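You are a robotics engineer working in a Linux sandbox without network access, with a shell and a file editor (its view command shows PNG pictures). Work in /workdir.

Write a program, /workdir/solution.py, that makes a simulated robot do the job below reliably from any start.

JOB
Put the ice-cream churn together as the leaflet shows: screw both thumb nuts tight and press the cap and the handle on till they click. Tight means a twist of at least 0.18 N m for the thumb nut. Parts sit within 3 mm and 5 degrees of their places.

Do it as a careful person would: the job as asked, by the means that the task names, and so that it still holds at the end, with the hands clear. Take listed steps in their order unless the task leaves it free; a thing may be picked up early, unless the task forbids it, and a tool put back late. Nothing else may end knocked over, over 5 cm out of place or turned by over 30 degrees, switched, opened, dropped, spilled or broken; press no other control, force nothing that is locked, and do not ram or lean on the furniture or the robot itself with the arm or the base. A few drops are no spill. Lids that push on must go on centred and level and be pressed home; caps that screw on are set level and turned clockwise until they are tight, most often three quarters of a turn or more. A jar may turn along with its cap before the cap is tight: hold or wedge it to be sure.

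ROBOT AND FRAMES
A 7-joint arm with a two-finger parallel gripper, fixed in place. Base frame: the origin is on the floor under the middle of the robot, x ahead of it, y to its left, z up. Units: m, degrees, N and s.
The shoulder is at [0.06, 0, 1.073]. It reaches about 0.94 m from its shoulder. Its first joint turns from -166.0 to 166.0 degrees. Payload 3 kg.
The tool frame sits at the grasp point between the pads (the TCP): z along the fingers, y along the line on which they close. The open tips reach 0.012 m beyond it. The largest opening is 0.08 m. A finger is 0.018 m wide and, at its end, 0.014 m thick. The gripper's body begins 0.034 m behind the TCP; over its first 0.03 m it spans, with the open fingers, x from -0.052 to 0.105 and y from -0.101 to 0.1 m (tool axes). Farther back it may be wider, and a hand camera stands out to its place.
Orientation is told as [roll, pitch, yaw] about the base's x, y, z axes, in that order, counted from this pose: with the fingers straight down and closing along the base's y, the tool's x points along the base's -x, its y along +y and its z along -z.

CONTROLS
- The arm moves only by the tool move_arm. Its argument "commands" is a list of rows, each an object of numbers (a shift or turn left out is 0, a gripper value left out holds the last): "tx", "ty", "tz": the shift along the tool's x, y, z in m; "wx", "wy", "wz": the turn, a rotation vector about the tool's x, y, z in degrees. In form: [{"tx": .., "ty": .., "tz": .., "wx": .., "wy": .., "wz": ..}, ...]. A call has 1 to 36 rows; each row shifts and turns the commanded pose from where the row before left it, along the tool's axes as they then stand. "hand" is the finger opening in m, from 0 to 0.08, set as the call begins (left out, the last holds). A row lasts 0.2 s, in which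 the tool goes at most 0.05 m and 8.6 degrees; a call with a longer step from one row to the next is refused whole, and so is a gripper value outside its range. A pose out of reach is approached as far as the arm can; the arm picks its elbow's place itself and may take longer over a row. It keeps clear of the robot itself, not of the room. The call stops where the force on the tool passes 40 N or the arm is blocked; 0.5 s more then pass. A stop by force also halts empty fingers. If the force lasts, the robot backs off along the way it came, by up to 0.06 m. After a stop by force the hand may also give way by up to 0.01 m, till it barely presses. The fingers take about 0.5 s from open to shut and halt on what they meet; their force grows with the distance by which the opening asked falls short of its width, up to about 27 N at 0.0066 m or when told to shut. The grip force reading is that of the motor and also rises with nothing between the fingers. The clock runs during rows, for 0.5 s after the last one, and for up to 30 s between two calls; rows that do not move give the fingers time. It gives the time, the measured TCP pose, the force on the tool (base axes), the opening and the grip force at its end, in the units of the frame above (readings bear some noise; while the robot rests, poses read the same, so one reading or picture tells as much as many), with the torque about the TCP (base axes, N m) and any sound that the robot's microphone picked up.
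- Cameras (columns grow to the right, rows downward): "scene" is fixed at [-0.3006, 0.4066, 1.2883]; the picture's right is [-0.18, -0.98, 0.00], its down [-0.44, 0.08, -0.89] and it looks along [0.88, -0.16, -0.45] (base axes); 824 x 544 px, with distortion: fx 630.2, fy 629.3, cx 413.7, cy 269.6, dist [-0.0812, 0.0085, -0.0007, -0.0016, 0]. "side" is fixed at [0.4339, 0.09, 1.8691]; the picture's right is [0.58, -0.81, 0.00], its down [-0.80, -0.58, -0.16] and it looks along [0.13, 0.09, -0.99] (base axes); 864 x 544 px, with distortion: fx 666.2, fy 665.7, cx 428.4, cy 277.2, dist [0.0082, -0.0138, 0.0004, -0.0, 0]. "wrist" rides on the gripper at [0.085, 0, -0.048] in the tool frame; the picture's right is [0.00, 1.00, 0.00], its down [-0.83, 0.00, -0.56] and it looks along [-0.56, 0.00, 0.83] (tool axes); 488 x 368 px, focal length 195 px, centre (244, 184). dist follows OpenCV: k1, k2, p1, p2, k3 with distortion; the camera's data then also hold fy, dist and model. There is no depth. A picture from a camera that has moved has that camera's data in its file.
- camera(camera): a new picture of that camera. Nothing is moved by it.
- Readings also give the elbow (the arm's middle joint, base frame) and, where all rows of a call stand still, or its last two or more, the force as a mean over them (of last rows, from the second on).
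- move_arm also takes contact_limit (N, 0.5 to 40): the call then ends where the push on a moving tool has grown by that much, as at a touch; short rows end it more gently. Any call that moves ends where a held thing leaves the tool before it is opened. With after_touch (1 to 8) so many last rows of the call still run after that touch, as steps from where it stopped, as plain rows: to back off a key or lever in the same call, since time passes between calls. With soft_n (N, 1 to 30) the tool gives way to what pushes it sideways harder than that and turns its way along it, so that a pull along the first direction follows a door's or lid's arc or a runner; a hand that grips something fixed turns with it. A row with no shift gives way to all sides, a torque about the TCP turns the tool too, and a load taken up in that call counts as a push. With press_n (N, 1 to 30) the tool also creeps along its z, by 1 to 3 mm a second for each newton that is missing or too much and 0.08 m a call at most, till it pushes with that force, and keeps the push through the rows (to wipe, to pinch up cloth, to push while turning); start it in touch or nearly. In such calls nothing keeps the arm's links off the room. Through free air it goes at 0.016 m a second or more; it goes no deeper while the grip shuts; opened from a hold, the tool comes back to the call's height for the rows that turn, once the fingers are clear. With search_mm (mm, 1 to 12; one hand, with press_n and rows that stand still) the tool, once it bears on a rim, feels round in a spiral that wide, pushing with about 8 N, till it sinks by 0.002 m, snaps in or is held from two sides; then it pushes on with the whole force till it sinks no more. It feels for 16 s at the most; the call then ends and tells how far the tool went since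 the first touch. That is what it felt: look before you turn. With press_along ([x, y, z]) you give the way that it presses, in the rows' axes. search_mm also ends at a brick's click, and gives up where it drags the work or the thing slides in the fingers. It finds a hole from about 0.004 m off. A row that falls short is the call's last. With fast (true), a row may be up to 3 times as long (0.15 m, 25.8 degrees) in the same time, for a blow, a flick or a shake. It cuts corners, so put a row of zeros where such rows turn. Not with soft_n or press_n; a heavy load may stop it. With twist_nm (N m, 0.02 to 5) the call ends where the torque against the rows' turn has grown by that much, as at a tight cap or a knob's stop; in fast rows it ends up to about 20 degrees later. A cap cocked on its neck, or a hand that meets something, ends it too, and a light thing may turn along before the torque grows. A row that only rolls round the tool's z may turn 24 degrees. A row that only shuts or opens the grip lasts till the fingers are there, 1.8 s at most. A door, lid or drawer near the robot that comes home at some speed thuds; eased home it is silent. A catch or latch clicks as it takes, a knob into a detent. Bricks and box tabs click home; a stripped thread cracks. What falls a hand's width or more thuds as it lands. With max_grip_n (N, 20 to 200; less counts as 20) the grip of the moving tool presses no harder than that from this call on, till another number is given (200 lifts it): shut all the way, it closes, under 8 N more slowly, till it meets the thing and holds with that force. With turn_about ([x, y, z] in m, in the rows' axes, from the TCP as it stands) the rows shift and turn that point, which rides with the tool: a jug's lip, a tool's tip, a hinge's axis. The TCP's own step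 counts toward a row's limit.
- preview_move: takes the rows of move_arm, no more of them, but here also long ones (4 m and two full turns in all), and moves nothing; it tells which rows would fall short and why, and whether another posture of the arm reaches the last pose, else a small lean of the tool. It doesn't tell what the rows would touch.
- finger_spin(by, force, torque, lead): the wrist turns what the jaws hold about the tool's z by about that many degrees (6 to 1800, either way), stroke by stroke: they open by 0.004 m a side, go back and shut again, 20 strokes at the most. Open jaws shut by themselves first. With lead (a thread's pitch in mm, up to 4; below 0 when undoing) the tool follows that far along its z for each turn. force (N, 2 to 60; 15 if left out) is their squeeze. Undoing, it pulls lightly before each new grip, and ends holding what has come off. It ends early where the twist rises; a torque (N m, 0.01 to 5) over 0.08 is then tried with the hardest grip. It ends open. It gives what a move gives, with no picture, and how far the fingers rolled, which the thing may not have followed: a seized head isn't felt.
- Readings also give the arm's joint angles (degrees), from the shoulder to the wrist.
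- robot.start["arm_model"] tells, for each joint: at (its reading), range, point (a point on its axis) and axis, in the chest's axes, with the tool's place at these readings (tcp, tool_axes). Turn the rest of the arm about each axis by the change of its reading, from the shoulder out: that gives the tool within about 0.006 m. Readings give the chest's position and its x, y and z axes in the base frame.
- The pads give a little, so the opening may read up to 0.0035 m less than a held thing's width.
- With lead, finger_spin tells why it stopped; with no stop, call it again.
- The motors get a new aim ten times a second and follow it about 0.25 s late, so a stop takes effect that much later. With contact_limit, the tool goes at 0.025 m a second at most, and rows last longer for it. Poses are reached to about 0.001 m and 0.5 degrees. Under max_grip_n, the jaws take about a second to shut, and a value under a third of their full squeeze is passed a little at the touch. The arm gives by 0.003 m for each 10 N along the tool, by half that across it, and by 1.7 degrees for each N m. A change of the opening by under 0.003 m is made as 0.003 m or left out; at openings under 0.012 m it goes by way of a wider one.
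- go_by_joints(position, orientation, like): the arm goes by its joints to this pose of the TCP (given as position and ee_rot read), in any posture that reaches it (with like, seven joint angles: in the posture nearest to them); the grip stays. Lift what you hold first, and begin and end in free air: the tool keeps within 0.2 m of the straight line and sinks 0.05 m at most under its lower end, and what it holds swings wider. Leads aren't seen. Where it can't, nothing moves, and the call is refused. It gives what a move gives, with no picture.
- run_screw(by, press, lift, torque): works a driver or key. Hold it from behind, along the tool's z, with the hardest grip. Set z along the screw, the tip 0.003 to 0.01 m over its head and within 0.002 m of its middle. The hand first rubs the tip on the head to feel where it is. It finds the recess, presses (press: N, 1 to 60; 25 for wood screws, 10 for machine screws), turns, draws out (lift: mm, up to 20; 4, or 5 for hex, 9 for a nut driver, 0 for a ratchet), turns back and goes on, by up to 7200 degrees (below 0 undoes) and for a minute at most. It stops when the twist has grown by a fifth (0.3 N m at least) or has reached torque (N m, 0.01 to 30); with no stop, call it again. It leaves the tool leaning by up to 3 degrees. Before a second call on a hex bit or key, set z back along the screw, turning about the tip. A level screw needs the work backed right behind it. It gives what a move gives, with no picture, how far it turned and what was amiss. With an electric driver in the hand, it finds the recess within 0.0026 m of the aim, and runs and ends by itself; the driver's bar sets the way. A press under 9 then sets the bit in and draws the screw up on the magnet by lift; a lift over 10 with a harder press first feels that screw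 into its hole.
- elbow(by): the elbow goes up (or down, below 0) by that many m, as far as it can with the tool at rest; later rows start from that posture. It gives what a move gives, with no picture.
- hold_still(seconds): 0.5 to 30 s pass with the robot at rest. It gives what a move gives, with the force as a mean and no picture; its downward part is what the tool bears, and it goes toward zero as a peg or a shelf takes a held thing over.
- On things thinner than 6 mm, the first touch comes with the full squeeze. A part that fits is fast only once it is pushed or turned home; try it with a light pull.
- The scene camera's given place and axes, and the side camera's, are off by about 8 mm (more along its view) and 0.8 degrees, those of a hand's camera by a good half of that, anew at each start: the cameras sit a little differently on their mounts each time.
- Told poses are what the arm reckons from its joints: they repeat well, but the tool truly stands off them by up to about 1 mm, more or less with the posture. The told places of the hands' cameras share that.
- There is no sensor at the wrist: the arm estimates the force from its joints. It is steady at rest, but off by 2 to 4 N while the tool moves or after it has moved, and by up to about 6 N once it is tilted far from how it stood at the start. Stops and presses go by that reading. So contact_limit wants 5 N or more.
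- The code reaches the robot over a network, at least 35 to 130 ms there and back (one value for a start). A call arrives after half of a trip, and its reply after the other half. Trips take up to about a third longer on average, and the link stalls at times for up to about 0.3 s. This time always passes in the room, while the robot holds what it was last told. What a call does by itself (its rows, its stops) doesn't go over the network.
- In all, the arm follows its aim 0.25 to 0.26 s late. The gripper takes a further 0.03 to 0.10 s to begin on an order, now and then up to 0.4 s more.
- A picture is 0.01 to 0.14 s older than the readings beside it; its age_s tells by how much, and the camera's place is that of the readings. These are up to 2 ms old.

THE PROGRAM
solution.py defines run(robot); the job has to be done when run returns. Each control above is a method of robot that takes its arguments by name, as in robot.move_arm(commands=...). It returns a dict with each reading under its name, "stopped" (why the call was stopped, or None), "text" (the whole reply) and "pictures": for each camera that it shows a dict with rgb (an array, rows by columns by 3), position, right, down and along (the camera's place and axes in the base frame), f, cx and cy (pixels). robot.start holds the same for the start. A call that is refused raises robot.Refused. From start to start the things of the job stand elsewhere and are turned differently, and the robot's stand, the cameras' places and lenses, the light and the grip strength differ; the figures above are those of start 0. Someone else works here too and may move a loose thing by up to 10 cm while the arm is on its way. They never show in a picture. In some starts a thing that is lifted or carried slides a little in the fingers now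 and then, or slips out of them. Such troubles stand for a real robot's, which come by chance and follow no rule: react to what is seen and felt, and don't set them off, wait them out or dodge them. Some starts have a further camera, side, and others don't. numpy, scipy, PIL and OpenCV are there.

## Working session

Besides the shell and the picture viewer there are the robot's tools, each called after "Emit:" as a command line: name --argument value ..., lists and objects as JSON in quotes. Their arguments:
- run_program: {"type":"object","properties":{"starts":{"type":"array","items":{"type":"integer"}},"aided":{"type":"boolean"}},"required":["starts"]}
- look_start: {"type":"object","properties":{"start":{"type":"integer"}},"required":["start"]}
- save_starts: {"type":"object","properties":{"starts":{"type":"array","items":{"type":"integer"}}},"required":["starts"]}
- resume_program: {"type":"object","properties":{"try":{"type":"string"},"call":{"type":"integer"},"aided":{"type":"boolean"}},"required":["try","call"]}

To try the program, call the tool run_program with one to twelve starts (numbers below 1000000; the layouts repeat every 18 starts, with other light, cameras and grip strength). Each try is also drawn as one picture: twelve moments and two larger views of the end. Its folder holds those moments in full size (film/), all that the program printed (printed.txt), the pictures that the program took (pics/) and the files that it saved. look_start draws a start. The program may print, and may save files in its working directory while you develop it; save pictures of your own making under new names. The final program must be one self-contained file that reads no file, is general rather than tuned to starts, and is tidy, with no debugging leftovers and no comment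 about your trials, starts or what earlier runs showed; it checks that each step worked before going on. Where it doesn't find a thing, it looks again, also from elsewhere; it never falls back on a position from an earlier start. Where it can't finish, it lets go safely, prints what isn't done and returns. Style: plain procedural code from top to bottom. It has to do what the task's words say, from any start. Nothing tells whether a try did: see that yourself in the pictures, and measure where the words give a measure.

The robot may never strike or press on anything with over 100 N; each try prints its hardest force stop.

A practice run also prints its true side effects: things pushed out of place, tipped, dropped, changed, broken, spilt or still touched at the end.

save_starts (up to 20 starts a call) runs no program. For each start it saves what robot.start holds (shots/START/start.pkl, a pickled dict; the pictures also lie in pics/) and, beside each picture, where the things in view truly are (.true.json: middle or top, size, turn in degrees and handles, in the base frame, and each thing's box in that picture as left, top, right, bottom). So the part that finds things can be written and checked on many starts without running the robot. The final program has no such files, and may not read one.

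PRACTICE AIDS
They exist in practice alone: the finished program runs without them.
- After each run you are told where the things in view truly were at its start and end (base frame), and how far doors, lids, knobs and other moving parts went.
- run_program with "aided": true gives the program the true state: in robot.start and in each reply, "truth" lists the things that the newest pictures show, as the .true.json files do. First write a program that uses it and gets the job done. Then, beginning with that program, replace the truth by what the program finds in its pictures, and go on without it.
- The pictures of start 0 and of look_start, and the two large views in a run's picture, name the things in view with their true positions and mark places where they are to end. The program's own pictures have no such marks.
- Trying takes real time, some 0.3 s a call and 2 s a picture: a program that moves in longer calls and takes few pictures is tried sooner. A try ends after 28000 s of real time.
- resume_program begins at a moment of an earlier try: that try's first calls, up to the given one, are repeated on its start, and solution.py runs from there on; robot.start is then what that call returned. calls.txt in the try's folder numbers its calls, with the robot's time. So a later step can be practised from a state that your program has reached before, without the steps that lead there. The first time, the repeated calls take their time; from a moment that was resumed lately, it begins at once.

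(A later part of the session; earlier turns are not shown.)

```bash
cd /workdir && cat src/c_*.py src/d_*.py src/e_*.py
```

```text
# ---------------------------------------------------------------- fitting shapes to pictures

MOUNT = {"error": np.eye(4)}


def make_view(picture, tool, width):
    """A picture with what is needed to measure in it."""
    told = pose(np.c_[picture["right"], picture["down"], picture["along"]], picture["position"])
    lab = cv2.cvtColor(picture["rgb"].astype(np.float32) / 255, cv2.COLOR_RGB2Lab)
    r, g, b = cv2.split(np.log(cv2.GaussianBlur(np.float32(picture["rgb"]), (0, 0), 0.6) + 8))
    view = dict(told=told, tool=tool, width=width, rgb=picture["rgb"], f=picture["f"],
                tints=np.dstack([r - g, b - g, g]),
                centre=np.array([picture["cx"], picture["cy"]]) - 0.5,
                lab=cv2.GaussianBlur(lab * np.float32([2, 2.5, 2.5]), (0, 0), 0.5))
    return mounted(view)


def mounted(view):
    """Set the view's camera on its measured mount, and mask the hand in the picture."""
    view["T"] = view["told"] @ MOUNT["error"]
    free = np.ones(view["rgb"].shape[:2], np.uint8)
    for low, high in hand_boxes(view["width"])[:FINGER_BOXES + 1]:
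        corners = lattice(low - MM, high + MM, 1.0)
        corners[:, 2] = np.maximum(corners[:, 2], -0.045)
        outline = cv2.convexHull(np.int32(project(view, apply(view["tool"], corners))))
        cv2.fillConvexPoly(free, outline, 0)
    view["free"] = free > 0
    return view


def project(view, points):
    local = (points - view["T"][:3, 3]) @ view["T"][:3, :3]
    return local[..., :2] / np.maximum(local[..., 2:], 5 * MM) * view["f"] + view["centre"]


def rays(view, pixels):
    flat = (np.asarray(pixels, float) - view["centre"]) / view["f"]
    return unit(np.c_[flat, np.ones(len(flat))] @ view["T"][:3, :3].T)


def in_sight(view, pixels):
    rows, columns = view["free"].shape
    ok = (pixels > 3).all(-1) & (pixels[..., 0] < columns - 4) & (pixels[..., 1] < rows - 4)
    ok[ok] = view["free"][pixels[ok][:, 1].astype(int), pixels[ok][:, 0].astype(int)]
    return ok


def sample(image, pixels):
    return cv2.remap(image, pixels.astype(np.float32), None, cv2.INTER_CUBIC,
                     borderMode=cv2.BORDER_REPLICATE)


def contour(solids, eye, gap):
    """Points and directions along the solids' creases, and their outlines as seen from eye."""
    points, directions, lines = [], [], []
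    for s in solids:
        if "grid" in s:
            ex, ey, ez = eye - s["at"]
            for (r0, z0), (r1, z1) in zip(s["corners"], np.roll(s["corners"], -1, 0)):
                if r0 > 0:
                    ring = circle(r0, z0, max(8, int(2 * np.pi * r0 / gap)))
                    points.append(ring + s["at"])
                    directions.append(np.c_[-ring[:, 1], ring[:, 0], 0 * ring[:, 2]] / r0)
                if z0 == z1 or r0 + r1 == 0 or s["cut"]:
                    continue
                graze = (r0 + (r1 - r0) * (ez - z0) / (z1 - z0)) / (np.hypot(ex, ey) + 1e-9)
                for side in (1, -1) if abs(graze) < 1 else ():
                    a = np.arctan2(ey, ex) + side * np.arccos(graze)
                    out = np.array([np.cos(a), np.sin(a), 0])
                    lines.append((s["at"] + r0 * out + z0 * UP, s["at"] + r1 * out + z1 * UP))
        else:
            for k in range(3):
                for bits in range(8):
                    upper = np.array([bits & 1, bits & 2, bits & 4], bool)
                    if not upper[k]:
                        a = np.where(upper, s["high"], s["low"])
                        lines.append((a, np.where(np.arange(3) == k, s["high"], a)))
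    for a, b in lines:
        n = int(norm(b - a) / gap + 0.5)
        points.append(a + np.outer((np.arange(n) + 0.5) / max(n, 1), b - a))
        directions.append(np.tile(unit(b - a), (n, 1)))
    return np.vstack(points), np.vstack(directions)


def hidden(kind, T, points, eye):
    """Which points the part at T hides from the eye."""
    part = SHAPES[kind]
    points, eye = apply(inv(T), points) - part["middle"], apply(inv(T), eye) - part["middle"]
    way = unit(eye - points)
    nearest = -(points * way).sum(1)
    half = np.sqrt(np.maximum(part["size"] ** 2 / 4 - (points ** 2).sum(1) + nearest ** 2, 0))
    first, last = np.maximum(nearest - half, 0), nearest + half
    near = last > first
    steps = np.linspace(first[near], last[near], int(min(part["size"] / MM, 130)), axis=1)
    result = np.zeros(len(points), bool)
    result[near] = inside(part["solids"], (points + part["middle"])[near, None]
                          + way[near, None] * steps[..., None]).any(1)
    return result


def seen_edges(kind, T, view, others):
    """The part's edge points that the view shows, in the part's own frame."""
    eye = view["T"][:3, 3]
    distance = norm(eye - apply(T, SHAPES[kind]["middle"]))
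    gap = max(2.5 * distance / view["f"], SHAPES[kind]["size"] / 70)
    points, directions = contour(SHAPES[kind]["solids"], apply(inv(T), eye), gap)
    world = apply(T, points)
    ok = in_sight(view, project(view, world))
    for other, where in [(kind, T), *others]:
        ok[ok] = ~hidden(other, where, world[ok], eye)
    return points[ok], directions[ok]


def find_edges(view, points, directions, T, span):
    """For each edge point: how far across it the picture's edge lies, and how clear that is."""
    world = apply(T, points)
    pixels = project(view, world)
    along = unit(project(view, world + 0.1 * MM * directions @ T[:3, :3].T) - pixels)
    across = np.c_[along[:, 1], -along[:, 0]]
    ticks = np.arange(-span - 1.5, span + 1.51, 0.5)
    line = pixels[:, None] + ticks[:, None] * across[:, None]
    colours = sum(sample(view["lab"], line + k * along[:, None]) for k in (-1, 0, 1)) / 3
    slope = norm(colours[:, 2:] - colours[:, :-2], axis=2)
    before, here, after, ticks = slope[:, :-2], slope[:, 1:-1], slope[:, 2:], ticks[2:-2]
    clear = (here >= after) * (here > before) * (here > 2.5) * here / (here + 10)
    best = np.arange(len(here)), (clear * np.exp(-0.5 * (ticks / (0.6 * span)) ** 2)).argmax(1)
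    bend = np.minimum(before[best] - 2 * here[best] + after[best], -1e-6)
    offset = (ticks[best[1]] + 0.25 * (before[best] - after[best]) / bend) * (clear[best] > 0)
    local = (world - view["T"][:3, 3]) @ view["T"][:3, :3]
    gain = np.c_[across, -(across * local[:, :2]).sum(1) / local[:, 2]] * view["f"] / local[:, 2:]
    return world, gain @ view["T"][:3, :3].T, offset, clear[best]


def robust_step(J, offset, weight, span, damping, bias=0.0):
    step = np.zeros(J.shape[1])
    for _ in range(4):
        k = weight / (1 + ((offset - J @ step) / (0.25 * span)) ** 2)
        step = np.linalg.solve(J.T @ (k[:, None] * J) + np.diag(damping), J.T @ (k * offset) - bias)
    return step


ANY_WAY = np.eye(6)
UPRIGHT = np.eye(6)[[0, 1, 2, 5]]
SLIDING = np.eye(6)[[0, 1, 5]]


def fit(kind, T, views, spans=(6, 4, 2.5, 1.5, 1.5), freedom=ANY_WAY, others=()):
    """Move the part's pose till its edges lie on those in the views; gives pose and score.

    The rows of freedom are the shifts and turns (about the part's middle) that are allowed.
    """
    damping = freedom ** 2 @ [1e4, 1e4, 1e4, 2, 2, 2]
    for span in spans:
        edges = [(view, *seen_edges(kind, T, view, others)) for view in views]
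        edges = [e for e in edges if len(e[1])]
        if sum(len(e[1]) for e in edges) < 12:
            return T, 0.0
        for _ in range(3):
            found = [find_edges(*e, T, span) for e in edges]
            world, gain, offset, weight = map(np.concatenate, zip(*found))
            middle = apply(T, SHAPES[kind]["middle"])
            J = np.c_[gain, np.cross(world - middle, gain)] @ freedom.T
            step = robust_step(J, offset, weight, span, damping) @ freedom
            R = turn(step[3:])
            T = pose(R, middle + step[:3] - R @ middle) @ T
    return T, float(np.mean(weight * np.exp(-0.5 * (offset / 0.7) ** 2)))


# ---------------------------------------------------------------- the camera's mount

def matched_features(views):
    """Pairs of pixels that show the same spot in two views."""
    sift = cv2.SIFT_create(contrastThreshold=0.015, enable_precise_upscale=True)
    features = []
    for view in views:
        mask = cv2.erode(np.uint8(view["free"]), np.ones((41, 41), np.uint8))
        keys, codes = sift.detectAndCompute(cv2.cvtColor(view["rgb"], cv2.COLOR_RGB2GRAY), mask)
        if len(keys) > 10:
            features.append((view, np.array([k.pt for k in keys]), codes))
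    pairs = []
    for i, (a, spots_a, codes_a) in enumerate(features):
        for b, spots_b, codes_b in features[:i]:
            good = [m for m, n in cv2.BFMatcher().knnMatch(codes_a, codes_b, k=2)
                    if m.distance < 0.72 * n.distance]
            if len(good) > 5 and norm(a["T"][:3, 3] - b["T"][:3, 3]) > 0.03:
                pairs.append((a, b, spots_a[[m.queryIdx for m in good]],
                              spots_b[[m.trainIdx for m in good]]))
    return pairs


def ray_gaps(a, b, spots_a, spots_b):
    """By how many pixels the rays through matched spots miss each other."""
    u, v, base = rays(a, spots_a), rays(b, spots_b), unit(b["T"][:3, 3] - a["T"][:3, 3])
    scale = np.hypot(norm(np.cross(base, u), axis=1), norm(np.cross(base, v), axis=1))
    return a["f"] * (np.cross(u, v) @ base) / scale


def mount_from_features(views, pairs):
    def gaps(x):
        MOUNT["error"] = pose(turn(x[3:]), x[:3])
        for view in views:
            view["T"] = view["told"] @ MOUNT["error"]
        return np.concatenate([ray_gaps(*pair) for pair in pairs])

    x = np.zeros(6)
    for scale in (3.0, 1.0, 0.3):
        x = least_squares(gaps, x, loss="cauchy", f_scale=scale, x_scale=[MM] * 3 + [3 * MM] * 3).x
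    return int((abs(gaps(x)) < 0.7).sum())


def mount_from_tub(views, T):
    """Refine the mount and the tub's pose together; gives that pose."""
    for span in (3, 2, 1.5, 1.5, 1.5):
        blocks = []
        for view in views:
            points, directions = seen_edges("tub", T, view, ())
            if len(points):
                world, gain, offset, weight = find_edges(view, points, directions, T, span)
                R, eye = view["T"][:3, :3], view["T"][:3, 3]
                J = np.c_[gain, np.cross(world - T[:3, 3], gain)[:, 2],
                          -gain @ R, -np.cross(world - eye, gain) @ R]
                blocks.append((J, offset, weight))
        step = robust_step(*map(np.concatenate, zip(*blocks)), span, np.full(10, 100.0))
        T = pose(turn(UP * step[3]) @ T[:3, :3], T[:3, 3] + step[:3])
        MOUNT["error"] = MOUNT["error"] @ pose(turn(step[7:]), step[4:7])
        for view in views:
            mounted(view)
    return T


# ---------------------------------------------------------------- the arm

ARM = {}
NOW = {}
HEARD = []


def note(reply):
    R = Rotation.from_euler("xyz", reply["ee_rot"], degrees=True).as_matrix() @ FINGERS_DOWN
    NOW.update(tool=pose(R, reply["position"]), joints=np.array(reply["joint angles"]),
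               width=reply["gripper_width"], reply=reply)
    HEARD.extend(line for line in reply["text"].splitlines() if line.startswith("heard"))
    return reply


def learn_arm(start):
    model = start["arm_model"]
    chest = pose(np.array(start["chest axes"]).T, start["chest position"])
    ARM.update(at=np.array(model["at"]), range=np.array(model["range"]),
               point=apply(chest, model["point"]), axis=unit(model["axis"]) @ chest[:3, :3].T,
               tool=chest @ pose(np.array(model["tool_axes"]).T, model["tcp"]))
    note(start)


def forward(joints):
    """The tool's pose, and a point and the axis of each joint."""
    T, points, axes = np.eye(4), [], []
    for p, a, change in zip(ARM["point"], ARM["axis"], np.radians(joints - ARM["at"])):
        R = turn(a * change)
        points.append(apply(T, p))
        axes.append(T[:3, :3] @ a)
        T = T @ pose(R, p - R @ p)
    return T @ ARM["tool"], np.array(points), np.array(axes)


def solve(T, joints, settle=0.0):
    """Joint angles near the given ones that reach T, or None; settle draws the elbow upward."""
    q = np.array(joints, float)
    low, high = ARM["range"].T
    for i in range(50):
        F, points, axes = forward(q)
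        error = np.hstack([T[:3, 3] - F[:3, 3], 0.3 * rotvec_of(T[:3, :3] @ F[:3, :3].T)])
        J = np.hstack([np.cross(axes, F[:3, 3] - points), 0.3 * axes]).T
        back = J.T @ inv(J @ J.T + 1e-4 * np.eye(6))
        pull = -np.radians(q) * [0, 0, settle, 0, 0, 0, 0] * (i < 20)
        step = np.degrees(back @ error + pull - back @ J @ pull)
        q = np.clip(q + step * min(1, 20 / max(abs(step).max(), 1e-9)), low + 6, high - 6)
        if abs(step).max() < 0.05:
            break
    return q if norm(error) < 1 * MM else None


def bearing(point):
    return heading(point - ARM["point"][0])


def strain(joints):
    """How awkward a posture is; 0 for an easy one."""
    low, high = ARM["range"].T
    ends = np.maximum(20 - np.minimum(joints - low, high - joints), 0).sum()
    return (ends + 3 * max(joints[3] - 152, 0) + max(45 - joints[3], 0)
            + max(abs(joints[2]) - 15, 0) + max(abs(joints[4]) - 50, 0) + max(25 - joints[5], 0)) / 20


def roll_for(T):
    """Roughly the angle of the last joint at the tool pose T."""
    middle = ARM["range"][6].mean()
    return middle + wrap(bearing(T[:3, 3]) - (heading(T[:3, 1]) - 90) - middle)


def posture(T):
    """An elbow-up posture for the tool pose T, or None."""
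    roll, middle = roll_for(T), ARM["range"][6].mean()
    rolls = [roll] + [2 * middle - roll] * (abs(roll - middle) > 120)
    found = [solve(T, [bearing(T[:3, 3]), 20, 0, 110, 0, 50, r], settle=0.5) for r in rolls]
    return min((q for q in found if q is not None), key=strain, default=None)


def rows_to(T, step=0.04, degrees=8.0):
    """Rows for a straight way from the tool's pose to T; each makes up for the last's rounding."""
    start = reached = NOW["tool"]
    spin = rotvec_of(start[:3, :3].T @ T[:3, :3])
    shift = T[:3, 3] - start[:3, 3]
    count = int(max(1, np.ceil(norm(shift) / step), np.ceil(np.degrees(norm(spin)) / degrees)))
    rows = []
    for k in np.arange(1, count + 1) / count:
        rest = inv(reached) @ pose(start[:3, :3] @ turn(spin * k), start[:3, 3] + shift * k)
        t = rest[:3, 3].round(4)
        w = np.degrees(rotvec_of(rest[:3, :3])).round(1)
        reached = reached @ pose(turn(np.radians(w)), t)
        rows.append(dict(zip(("tx", "ty", "tz", "wx", "wy", "wz"), [*t.tolist(), *w.tolist()])))
    return rows


def move(robot, T, step=0.04, degrees=8.0, **options):
    """Go straight to T; tells whether the way was free."""
    rows = rows_to(T, step, degrees)
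    for i in range(0, len(rows), 36):
        if note(robot.move_arm(commands=rows[i:i + 36], **options))["stopped"]:
            return False
    return True


def by_joints(robot, T, joints):
    """Go to T by the joints, or where that is refused, by straight pieces along the same way."""
    rpy = Rotation.from_matrix(T[:3, :3] @ FINGERS_DOWN).as_euler("xyz", degrees=True)
    try:
        reply = robot.go_by_joints(position=T[:3, 3].tolist(), orientation=rpy.tolist(),
                                   like=joints.tolist())
        return not note(reply)["stopped"]
    except robot.Refused:
        log("  REFUSED joints", NOW["joints"] / 1000, joints / 1000)  #D
        way = [forward(q)[0] for q in np.linspace(NOW["joints"], joints, 6)[1:-1]]
        return all(move(robot, tool) for tool in way + [T])



# ---------------------------------------------------------------- keeping clear

WORLD = {}
HELD = {}
ROOM = {"table": 0.74, "walls": [], "clutter": np.zeros((0, 3))}
FINGER_BOXES = 6
CORNERS = lattice([0, 0, 0], [1, 1, 1], 1.0)
BOARDS = ("wide board", "narrow board")


def kind_of(name):
    return name.rstrip(" 12")


def cloud_of(name, T=None):
    return apply(WORLD[name] if T is None else T, SHAPES[kind_of(name)]["bulk"])


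def middle_of(name):
    return apply(WORLD[name], SHAPES[kind_of(name)]["middle"])


def obstacles(*skipped):
    """Points on everything but the skipped things and what the hand holds."""
    return np.vstack([ROOM["clutter"]] + [cloud_of(name) for name in WORLD
                                          if name not in skipped and name not in HELD])


@cache
def hand_boxes(width):
    """The hand as boxes in the tool frame: fingers, palm, and what is mounted behind it."""
    w = width / MM / 2
    finger = [(9, w, w + 14, -9, 12), (10, w + 7, w + 21, -22, -9), (11, w + 12, w + 27, -35, -22)]
    boxes = [((-x, y0, z0), (x, y1, z1)) for x, y0, y1, z0, z1 in finger]
    boxes += [((-x, -y1, z0), (x, -y0, z1)) for x, y0, y1, z0, z1 in finger]
    boxes += [((-23, -103, -60), (23, 103, -35)), ((-32, -104, -112), (32, 116, -60)),
              ((-53, -25, -88), (-23, 25, -46)), ((72, -17, -92), (112, 17, -46)),
              ((23, -10, -105), (75, 10, -70)), ((-46, -80, -165), (75, 46, -108))]
    return np.array(boxes) * MM


def floor_under(points, margin=MM):
    """The height of the table or the board under each point."""
    height = np.full(points.shape[:-1], ROOM["table"])
    for board in BOARDS:
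        if board in WORLD:
            top = SHAPES[board]["high"]
            over = (abs(apply(inv(WORLD[board]), points)[..., :2]) < top[:2] + margin).all(-1)
            height[over] = ROOM["table"] + top[2]
    return height


def room_gap(points):
    """How far each point is from the floor under it and from the walls."""
    gap = points[..., 2] - floor_under(points)
    for spot, outward in ROOM["walls"]:
        gap = np.minimum(gap, (points - spot) @ outward - 10 * MM)
    return gap


def box_gaps(boxes, T, points):
    """The distance from each box (given in the frame T) to the nearest point, up to 3 cm."""
    local = T[:3, :3].T @ (points - T[:3, 3]).T
    low, high = np.float32(boxes[:, 0, :, None]), np.float32(boxes[:, 1, :, None])
    close = (local > low.min(0) - 0.03) & (local < high.max(0) + 0.03)
    local = np.float32(local.compress(close[0] & close[1] & close[2], 1))
    squares = np.maximum(abs(local - (low + high) / 2) - (high - low) / 2, 0) ** 2
    return np.sqrt((squares[:, 0] + squares[:, 1] + squares[:, 2]).min(1, initial=0.03 ** 2))


def hand_gap(tool, width, points, first=0):
    """The room round the hand (from its first box on); behind the fingers 3 mm don't count."""
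    boxes = hand_boxes(width)
    corners = boxes[:, :1] + CORNERS * (boxes[:, 1:] - boxes[:, :1])
    gaps = room_gap(apply(tool, corners)).min(1)
    if gaps[first:].min() > 0:
        gaps = np.minimum(gaps, box_gaps(boxes, tool, points))
    gaps[FINGER_BOXES:] -= 3 * MM
    return gaps[first:].min()


def load_gap(tool, points):
    """The room round the thing in the hand."""
    gap = 0.03
    for name, grip in HELD.items():
        part = SHAPES[kind_of(name)]
        gap = min(box_gaps(np.array([[part["low"], part["high"]]]), tool @ grip, points)[0],
                  room_gap(apply(tool @ grip, part["cloud"][::5])).min())
    return gap


def arm_gap(joints, points):
    """The room round the forearm and the wrist."""
    _, origins, axes = forward(joints)
    forearm = np.linspace(origins[3], origins[5], 7)
    forearm += np.outer([0, 0, 0.03, 0.05, 0.06, 0.07, 0.075], axes[5])
    balls = np.vstack([forearm, origins[5], origins[6] - 0.11 * axes[6]])
    return min(cdist(points[::5], balls).min(initial=1.0), room_gap(balls).min()) - 0.055


def between(A, B, gap=0.01):
    """Poses along the straight way from A to B."""
    spin = rotvec_of(A[:3, :3].T @ B[:3, :3])
    shift = B[:3, 3] - A[:3, 3]
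    count = int((norm(shift) + 0.12 * norm(spin)) / gap) + 2
    return [pose(A[:3, :3] @ turn(spin * k), A[:3, 3] + k * shift) for k in np.linspace(0, 1, count)]


def way_gap(tools, points):
    return min(min(hand_gap(T, NOW["width"], points), load_gap(T, points)) for T in tools)
```

```bash
cd /workdir && cat src/f_*.py src/g_*.py
```

```text
# ---------------------------------------------------------------- getting about and looking

EYE = np.array([0.085, 0, -0.048])


def back(tool, distance):
    return shifted(tool, -distance * tool[:3, 2])


def joint_way_is_clear(start, end, points):
    steps = np.linspace(start, end, int(abs(end - start).max() / 3) + 3)
    for joints in steps[np.argsort(abs(np.linspace(-1, 1, len(steps))))]:
        if way_gap([forward(joints)[0]], points) < 0.02 or arm_gap(joints, points) < 0.01:
            return False
    return True


def exits(tool):
    """(cost, pose) of the places over the tool's where a way across the bench may begin or end."""
    toward = unit((ROOM["middle"] - tool[:3, 3]) * [1, 1, 0])
    slants = [UP, UP + toward / 2, UP + toward, -tool[:3, 2], *circle(0.7, 1, 6)]
    return [(0, tool)] + [(lift * norm(slant) + 0.05 * norm(slant[:2]), shifted(tool, lift * slant))
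                          for lift in (0.04, 0.08, 0.13, 0.2, 0.28, 0.38) for slant in slants]


def travel(robot, goal):
    """Bring the tool to goal: straight where that is free, else up, across and down."""
    points, here = obstacles(), NOW["tool"]
    joints = posture(goal)
    if joints is None or way_gap([goal], points) < 2 * MM:
        raise Trouble("a pose is out of reach")
    if abs(joints - NOW["joints"]).max() < 25 and way_gap(between(here, goal), points) > 0.01:
        return go(robot, goal)
    ends = exits(here), exits(goal)

    @cache
    def joints_at(side, index):
        tool, T = ends[side][0][1], ends[side][index][1]
        least = min(way_gap([tool], points) - MM, 5 * MM)
        if way_gap([T], points) < 0.02 or way_gap(between(tool, T, 0.015), points) < least:
            return None
        return posture(T) if side else solve(T, NOW["joints"])

    pairs = product(range(len(ends[0])), repeat=2)
    for i, j in sorted(pairs, key=lambda pair: ends[0][pair[0]][0] + ends[1][pair[1]][0]):
        start, end = joints_at(0, i), joints_at(1, j)
        if start is not None and end is not None and joint_way_is_clear(start, end, points):
            if i:
                go(robot, ends[0][i][1])
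            if not by_joints(robot, ends[1][j][1], end):
                raise Trouble("the arm was stopped on its way")
            return go(robot, goal)
    raise Trouble("no free way was found")


def go(robot, goal, step=0.03, **options):
    """Go straight to goal; a stop before it is a trouble."""
    if not move(robot, goal, step, **options) and norm((NOW["tool"] - goal)[:3, 3]) > 1.5 * MM:
        raise Trouble("the hand was stopped: %s" % NOW["reply"]["stopped"])


def set_hand(robot, width):
    note(robot.move_arm(commands=[{}], hand=float(width)))


def snap(robot):
    note(robot.hold_still(seconds=0.5))
    picture = robot.camera(camera="wrist")["pictures"]["wrist"]
    return make_view(picture, NOW["tool"], NOW["width"])


def fits_arm(tool, points):
    """The strain of reaching the tool pose, or None where the arm can't."""
    joints = posture(tool)
    if joints is None or joints[3] > 163 or joints[3] < 30 or arm_gap(joints, points) < 0.01:
        return None
    return strain(joints)


def screened(eye, point, points):
    """Whether any of the points stands between the eye and the point."""
    way = unit(eye - point)
    along = (points - point) @ way
    across = norm(points - point - np.outer(along, way), axis=1)
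    return bool(((along > 0.02) & (along < norm(eye - point)) & (across < 0.012)).any())


def look_at(robot, point, distance, earlier=(), subject=""):
    """A view of the point from a free pose, and from another side than the earlier views."""
    points, screens = obstacles(), obstacles(subject)
    sides = [unit(view["T"][:3, 3] - point) for view in earlier]
    options = []
    for more in (0, 0.04, 0.09, 0.16):
        for lean in (0, -15, 15, 30, 45):
            for yaw in range(0, 360, 30):
                tool = back(pose(hand_axes(yaw, lean), point), distance + more)
                side = apply(tool, EYE) - point
                alike = sum(max(50 - angle(side, other), 0) for other in sides)
                turning = abs(wrap(yaw + 90 - heading(NOW["tool"][:3, 1])))
                options.append((20 * more + abs(lean) / 30 + alike / 10 + turning / 200, tool))
    best, least = None, np.inf
    for cost, tool in sorted(options, key=lambda option: option[0]):
        if cost >= least:
            break
        if way_gap([tool], points) > 0.02:
            effort = fits_arm(tool, points)
            if effort is not None:
                cost += effort + 4 * screened(apply(tool, EYE), point, screens)
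                if cost < least:
                    best, least = tool, cost
    if best is None:
        raise Trouble("there is no place to look from")
    travel(robot, best)
    return snap(robot)


def neighbours(name, T):
    """The things that may hide the named one at T, as (kind, pose)."""
    middle = apply(T, SHAPES[kind_of(name)]["middle"])
    return [(kind_of(other), WORLD[other]) for other in WORLD
            if other not in (name, "leaflet", *BOARDS, *HELD)
            and norm(middle_of(other) - middle) < 0.04 + 1.2 * SHAPES[kind_of(other)]["size"]]


# ---------------------------------------------------------------- searching the bench

CELL = 3 * MM

# kind: log of red/green, blue/green and brightness against the room's, and how much each varies
COLOURS = {
    "tub": ((0.3, -0.3, -0.4), (0.08, 0.12, 0.5)),
    "can": ((-0.02, 0.03, -0.4), (0.08, 0.1, 0.7)),
    "dasher": ((-0.02, 0.02, 0), (0.1, 0.12, 0.7)),
    "lid": ((0.02, -0.12, 0.3), (0.05, 0.06, 0.3)),
    "bridge": ((-0.57, -0.26, -0.3), (0.18, 0.13, 0.6)),
    "nut": ((0.23, -0.85, -0.3), (0.12, 0.3, 0.5)),
    "bush": ((-0.02, 0.03, 0.5), (0.06, 0.07, 0.3)),
    "crank": ((1.0, -0.09, -1.0), (0.3, 0.13, 0.7)),
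    "cap": ((0.18, -1.3, 0.2), (0.1, 0.35, 0.4)),
    "handle": ((0.19, -0.32, 0), (0.07, 0.12, 0.35)),
    "wide board": ((-0.1, 0.1, -0.3), (0.06, 0.06, 0.4)),
    "narrow board": ((-0.1, 0.1, -0.3), (0.06, 0.06, 0.4)),
}

# kind: the tilts that it may rest at, and the step and the range of the headings tried, in degrees
STANCES = {
    "tub": ((0,), 4, 90), "bench": ((0,), 1, 24), "leaflet": ((-36,), 3, 45),
    "wide board": ((0,), 3, 45), "narrow board": ((0,), 3, 45),
    "can": ((0, 12), 90, 180), "lid": ((0, 12, 180), 90, 180), "dasher": ((0, 89, -89), 10, 90),
    "bridge": ((0,), 6, 90), "crank": ((0, 35, -35, 90, -90), 15, 180),
    "nut": ((0, 25, 50, 90, 130, 155, 180), 45, 180), "bush": ((0, 30, 90, 180), 45, 180),
    "cap": ((0, 30, 90, 150, 180), 45, 180), "handle": ((0, 65, 86, 105, 180), 30, 180),
}
FLAT_ON_TABLE = ("tub", "leaflet", "bench", *BOARDS)


def likeness(kind, tint):
    """From 0 to 1, how well the tints go with the kind's colour."""
    usual, spread = np.float32(COLOURS.get(kind, ((0, 0, 0), (np.inf,) * 3)))
    return np.exp(-0.5 * (((tint - ROOM["tint"] - usual) / spread) ** 2 @ np.ones(3, np.float32)))


def edge_pixels(view, mask):
    """Pixels on edges, the direction of the edge and its clearness."""
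    smooth = cv2.GaussianBlur(view["lab"], (0, 0), 0.7)
    slope = (cv2.Sobel(smooth, cv2.CV_32F, 1, 0) + 1j * cv2.Sobel(smooth, cv2.CV_32F, 0, 1)) / 8
    slope = np.sqrt((slope ** 2).sum(2))
    edges = cv2.Canny(np.int16(slope.real * 50), np.int16(slope.imag * 50), 70, 110, L2gradient=True)
    rows, columns = np.nonzero((edges > 0) & mask)
    slope = slope[rows, columns]
    return np.c_[columns, rows], unit(np.c_[-slope.imag, slope.real]), abs(slope) / (abs(slope) + 3)


def open_pixels(view, sought):
    """The pixels that look down on the bench and show none of the things found so far."""
    size = view["free"].shape
    pixels = np.argwhere(np.ones((size[0] // 4, size[1] // 4)))[:, ::-1] * 4
    steep = np.uint8(rays(view, pixels)[:, 2] < -0.45).reshape(size[0] // 4, -1)
    mask = cv2.resize(steep, size[::-1]) & view["free"]
    for name in set(WORLD) - {sought, *BOARDS, *HELD}:
        points = cloud_of(name)
        points = points[(points - view["T"][:3, 3]) @ view["T"][:3, 2] > 0.02]
        if len(points):
            cv2.fillConvexPoly(mask, cv2.convexHull(np.int32(project(view, points))), 0)
    return mask > 0


def chart(views, frame, half_size, sought):
    """Maps of what the views show at a height over the table: edges, and a kind's colour."""
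    corner = frame @ pose(p=[-half_size[0], -half_size[1], 0])
    size = tuple(int(2 * half / CELL) for half in half_size)
    masks = [open_pixels(view, sought) for view in views]
    edges = [edge_pixels(view, mask) for view, mask in zip(views, masks)]
    likes = [likeness(kind_of(sought), view["tints"]) * mask for view, mask in zip(views, masks)]

    def cell_to_pixel(view, height):
        lens = np.array([[view["f"], 0, view["centre"][0]], [0, view["f"], view["centre"][1]], [0, 0, 1]])
        T = inv(view["T"]) @ shifted(corner, height * UP)
        return lens @ T[:3, [0, 1, 3]] * [CELL, CELL, 1]

    def laid_flat(images, height):
        return sum(cv2.warpPerspective(np.float32(image), cell_to_pixel(view, height), size,
                                       flags=cv2.INTER_LINEAR | cv2.WARP_INVERSE_MAP)
                   for view, image in zip(views, images))

    @cache
    def edge_map(height):
        field = np.zeros(size[::-1], complex)
        for view, (pixels, along, clear) in zip(views, edges):
            ends = [np.c_[p, np.ones(len(p))] @ inv(cell_to_pixel(view, height)).T for p in (pixels, pixels + along)]
            a, b = (end[:, :2] / end[:, 2:] for end in ends)
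            ok = (a >= 0).all(1) & (a < np.array(size) - 1).all(1)
            way = (b - a)[ok] @ [1, 1j]
            np.add.at(field, tuple(np.int32(a[ok] + 0.5).T[::-1]), clear[ok] * way ** 2 / abs(way))
        field = 3 * cv2.GaussianBlur(np.dstack([field.real, field.imag]), (0, 0), 1.2)
        return cv2.split(np.float32(field / (laid_flat(masks, height) + 0.5)[..., None]))

    @cache
    def colour_map(height):
        return laid_flat(likes, height) / (laid_flat(masks, height) + 0.5)

    return dict(corner=corner, edge_map=edge_map, colour_map=colour_map, views=views)


def resting(kind, R, spot=(0, 0, 0)):
    """The pose of a part turned by R that rests with its middle over the spot."""
    part = SHAPES[kind]
    return pose(R, spot - (R @ part["middle"]) * [1, 1, 0] - UP * (part["cloud"] @ R[2]).min())


def add_shifted(total, image, shift, weight):
    """total[cell] += weight * image[cell + shift]"""
    dx, dy = np.int32(np.round(shift[:2] / CELL))
    rows, columns = total.shape
    if abs(dx) < columns and abs(dy) < rows:
        total[max(0, -dy):rows - max(0, dy), max(0, -dx):columns - max(0, dx)] += (
            np.float32(weight) * image[max(0, dy):rows - max(0, -dy), max(0, dx):columns - max(0, -dx)])


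def match_map(maps, kind, T, lift):
    """For each cell, how well the part would fit there when turned as T."""
    part, eye = SHAPES[kind], apply(T, SHAPES[kind]["middle"]) + [0.01, 0.02, 1]
    points, directions = contour(part["solids"], apply(inv(T), eye), part["size"] / 14)
    points, ways = apply(T, points), directions @ T[:3, :3].T
    ok = (abs(ways[:, 2]) < 0.9) & ~hidden(kind, T, points, eye)
    total = np.zeros_like(maps["edge_map"](0)[0])
    for point, way in zip(points[ok], unit(ways[ok, :2]) @ [1, 1j]):
        real, imaginary = maps["edge_map"](round((point[2] + lift) / 0.008) * 0.008)
        add_shifted(total, real, point, (way ** 2).real / ok.sum())
        add_shifted(total, imaginary, point, (way ** 2).imag / ok.sum())
    if kind not in COLOURS:
        return total
    top = apply(T, surface(part["solids"], part["size"] / 9))
    top = top[~hidden(kind, T, top, eye) & (top[:, 2] > 0.9 * np.median(top[:, 2]))]
    top = top[::len(top) // 30 + 1]
    colour = np.zeros_like(total)
    for point in top:
        add_shifted(colour, maps["colour_map"](round(np.median(top[:, 2]) + lift, 2)), point, 1 / len(top))
    return np.maximum(total + 0.1, 0) * colour


def candidates(maps, kind, turns, count, allowed):
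    """The likeliest poses of the kind among the given turns of it, at the allowed spots."""
    size = maps["edge_map"](0)[0].shape
    cells = np.argwhere(np.ones(size))[:, ::-1] * CELL
    spots = apply(maps["corner"], np.c_[cells, np.zeros(len(cells))])
    lifts = (floor_under(spots) - ROOM["table"]).reshape(size).round(3) * (kind not in FLAT_ON_TABLE)
    poses = [resting(kind, R) for R in turns]
    matches = np.array([sum(match_map(maps, kind, T, lift) * (lifts == lift) for lift in np.unique(lifts))
                        for T in poses])
    best, found = matches.max(0) * allowed(spots).reshape(size), []
    while len(found) < count and best.max() > 0:
        row, column = np.unravel_index(best.argmax(), size)
        T = poses[matches[:, row, column].argmax()]
        found.append(maps["corner"] @ shifted(T, [column * CELL, row * CELL, lifts[row, column]]))
        cv2.circle(best, (int(column), int(row)), 7, -1, -1)
    return found


def stances(kind):
    """Turns that cover the ways in which a thing of this kind may stand, lean or lie."""
    tilts, step, limit = STANCES[kind]
    yaws = ROOM["right"] + np.arange(-limit, limit, step)
    if not SHAPES[kind]["round"]:
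        return [about(UP, yaw) @ about(X, tilt) for tilt in tilts for yaw in yaws]
    return [about(UP, yaw) @ about(Y, tilt) for tilt in tilts for yaw in (yaws if tilt % 180 else [0])]


def shown(view, kind, T, others):
    """The points of the part's surface that the view shows, and their share of its near side."""
    cloud, eye = SHAPES[kind]["cloud"], view["T"][:3, 3]
    points = apply(T, cloud[::len(cloud) // 150 + 1])
    points = points[~hidden(kind, T, points, eye)]
    ok = in_sight(view, project(view, points))
    for other, where in others:
        ok[ok] = ~hidden(other, where, points[ok], eye)
    return points[ok], ok.sum() / max(len(ok), 1)


def best_views(views, kind, T, others, count=5):
    """The views that show the part best."""
    middle = apply(T, SHAPES[kind]["middle"])
    worth = [shown(view, kind, T, others)[1] / norm(view["T"][:3, 3] - middle) for view in views]
    return [views[i] for i in np.argsort(worth)[::-1][:count] if worth[i] > 0.3 * max(worth)]


def tints_at(view, points):
    pixels = project(view, points)
    columns, rows = np.int32(pixels[in_sight(view, pixels)] + 0.5).T
    return view["tints"][rows, columns]


def plausibility(kind, T, views, others):
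    """From 0 to 1: the part has its colour, its bore is dark and it rests on the floor."""
    likes, bright_bores = [0.0], []
    for view in views:
        tints = tints_at(view, shown(view, kind, T, others)[0])
        likes += list(likeness(kind, tints))
        mouth = tints_at(view, T[None, :3, 3])
        if kind in ("cap", "handle") and len(tints) and len(mouth):
            if angle(view["T"][:3, 3] - T[:3, 3], -T[:3, 2]) < 70:
                bright_bores.append(mouth[0, 2] > np.median(tints[:, 2]) - 0.1)
    cloud = apply(T, SHAPES[kind]["cloud"][::3])
    sunk = (floor_under(cloud, -4 * MM) - cloud[:, 2]).max() * (kind not in FLAT_ON_TABLE)
    afloat = (cloud[:, 2] - floor_under(cloud, 4 * MM)).min()
    return (np.mean(likes) ** 0.3 * (0.75 if bright_bores and all(bright_bores) else 1)
            * np.interp(sunk, [1.5 * MM, 8 * MM], [1, 0.5]) * np.interp(afloat, [2 * MM, 4 * MM], [1, 0.85]))


def best_fit(kind, guesses, views, others, freedom=ANY_WAY):
    """Fit from every guess, going on with the better ones only: (pose, score) of the best."""
    for spans, kept in (((5,), 12), ((4, 2.5), 4), ((2.5, 1.5, 1.5, 1.5), 1)):
        fits = [fit(kind, T, views, spans, freedom, others) for T in guesses]
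        fits = [(T, float(score * plausibility(kind, T, views, others))) for T, score in fits]
        fits = sorted(fits, key=lambda f: -f[1])[:kept]
        guesses = [T for T, _ in fits]
    return fits[0]


def post_score(T, views):
    """How green the views are where a tub at T has its posts."""
    spots = apply(T, lattice([-STUD_X, 0, 0.08], [STUD_X, 0, 0.14], 0.01))
    spots = spots[norm((spots - T[:3, 3])[:, :2], axis=1) > 0.097]
    return sum(likeness("bridge", tints_at(view, spots)).sum() for view in views)


def guesses_at(kind, T, views):
    """The poses that a thing seen roughly at T may have."""
    if kind == "tub":
        T = fit(kind, T, views, (14, 10, 6, 4), SLIDING)[0]
    spot = apply(T, SHAPES[kind]["middle"])
    spot[2] = ROOM["table"] if kind in FLAT_ON_TABLE else floor_under(spot[None])[0]
    guesses = [resting(kind, R, spot) for R in stances(kind)]
    if kind == "tub":
        return sorted(guesses, key=lambda guess: post_score(guess, views))[-6:]
    if SHAPES[kind]["round"] or kind == "dasher":
        return guesses
    return [guess for guess in guesses
            if abs(wrap(heading(guess[:3, 0]) - heading(T[:3, 0]), 180)) < 1.1 * STANCES[kind][1]]


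def may_lie_at(name, spots):
    """Which of the spots are on the bench and not taken by something else."""
    ok = np.ones(len(spots), bool)
    if "bench" in ROOM:
        ok = (abs(apply(inv(ROOM["bench"]), spots)[:, :2]) < SHAPES["bench"]["high"][:2] + 0.01).all(1)
    for other in set(WORLD) - {name, *HELD}:
        if name in BOARDS or other not in BOARDS and name != "bench":
            outline = cv2.convexHull(np.int32(cloud_of(other)[:, :2] / MM))[:, 0] * MM
            sides = np.roll(outline, -1, 0) - outline
            inward = np.c_[-sides[:, 1], sides[:, 0]]
            close = norm((spots - middle_of(other))[:, :2], axis=1) < SHAPES[kind_of(other)]["size"]
            ok[close] &= (spots[close, :2] @ inward.T < (outline * inward).sum(1)).any(1)
    return ok


def recognise(name, T, views):
    """The (pose, score) of the named thing, seen roughly at T, whichever way it lies."""
    kind, others = kind_of(name), neighbours(name, T)
    views = best_views(views, kind, T, others)
    if not views:
        return T, 0.0
    freedom = SLIDING if kind in FLAT_ON_TABLE else ANY_WAY
    guesses = guesses_at(kind, T, views) + [T] * (kind != "tub")
    T, score = best_fit(kind, guesses, views, others, freedom)
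    if SHAPES[kind]["round"]:
        ends = np.linspace(0.6, 1.5, 7) * SHAPES[kind]["high"][2]
        flipped = [T @ pose(about(X, 180), end * UP) for end in ends]
        T, score = max((T, score), best_fit(kind, flipped, views, others), key=lambda f: f[1])
    return T, score


def search(name, views, centre, reach, count=5):
    """Look for the named thing in the views, round the centre; gives the best (pose, score)."""
    kind = kind_of(name)
    span = reach + SHAPES[kind]["size"] / 2
    maps = chart(views, pose(p=[*centre[:2], ROOM["table"]]), (span, span), name)
    turns = [R for R in stances(kind) if not 0.1 < abs(R[2, 2]) < 0.99 or kind == "leaflet"]

    def allowed(spots):
        return (norm((spots - centre)[:, :2], axis=1) < reach) & may_lie_at(name, spots)

    finds = [recognise(name, T, views) for T in candidates(maps, kind, turns, count, allowed)]
    if not finds:
        return None, 0.0
    return recognise(name, max(finds, key=lambda find: find[1])[0], views)
```

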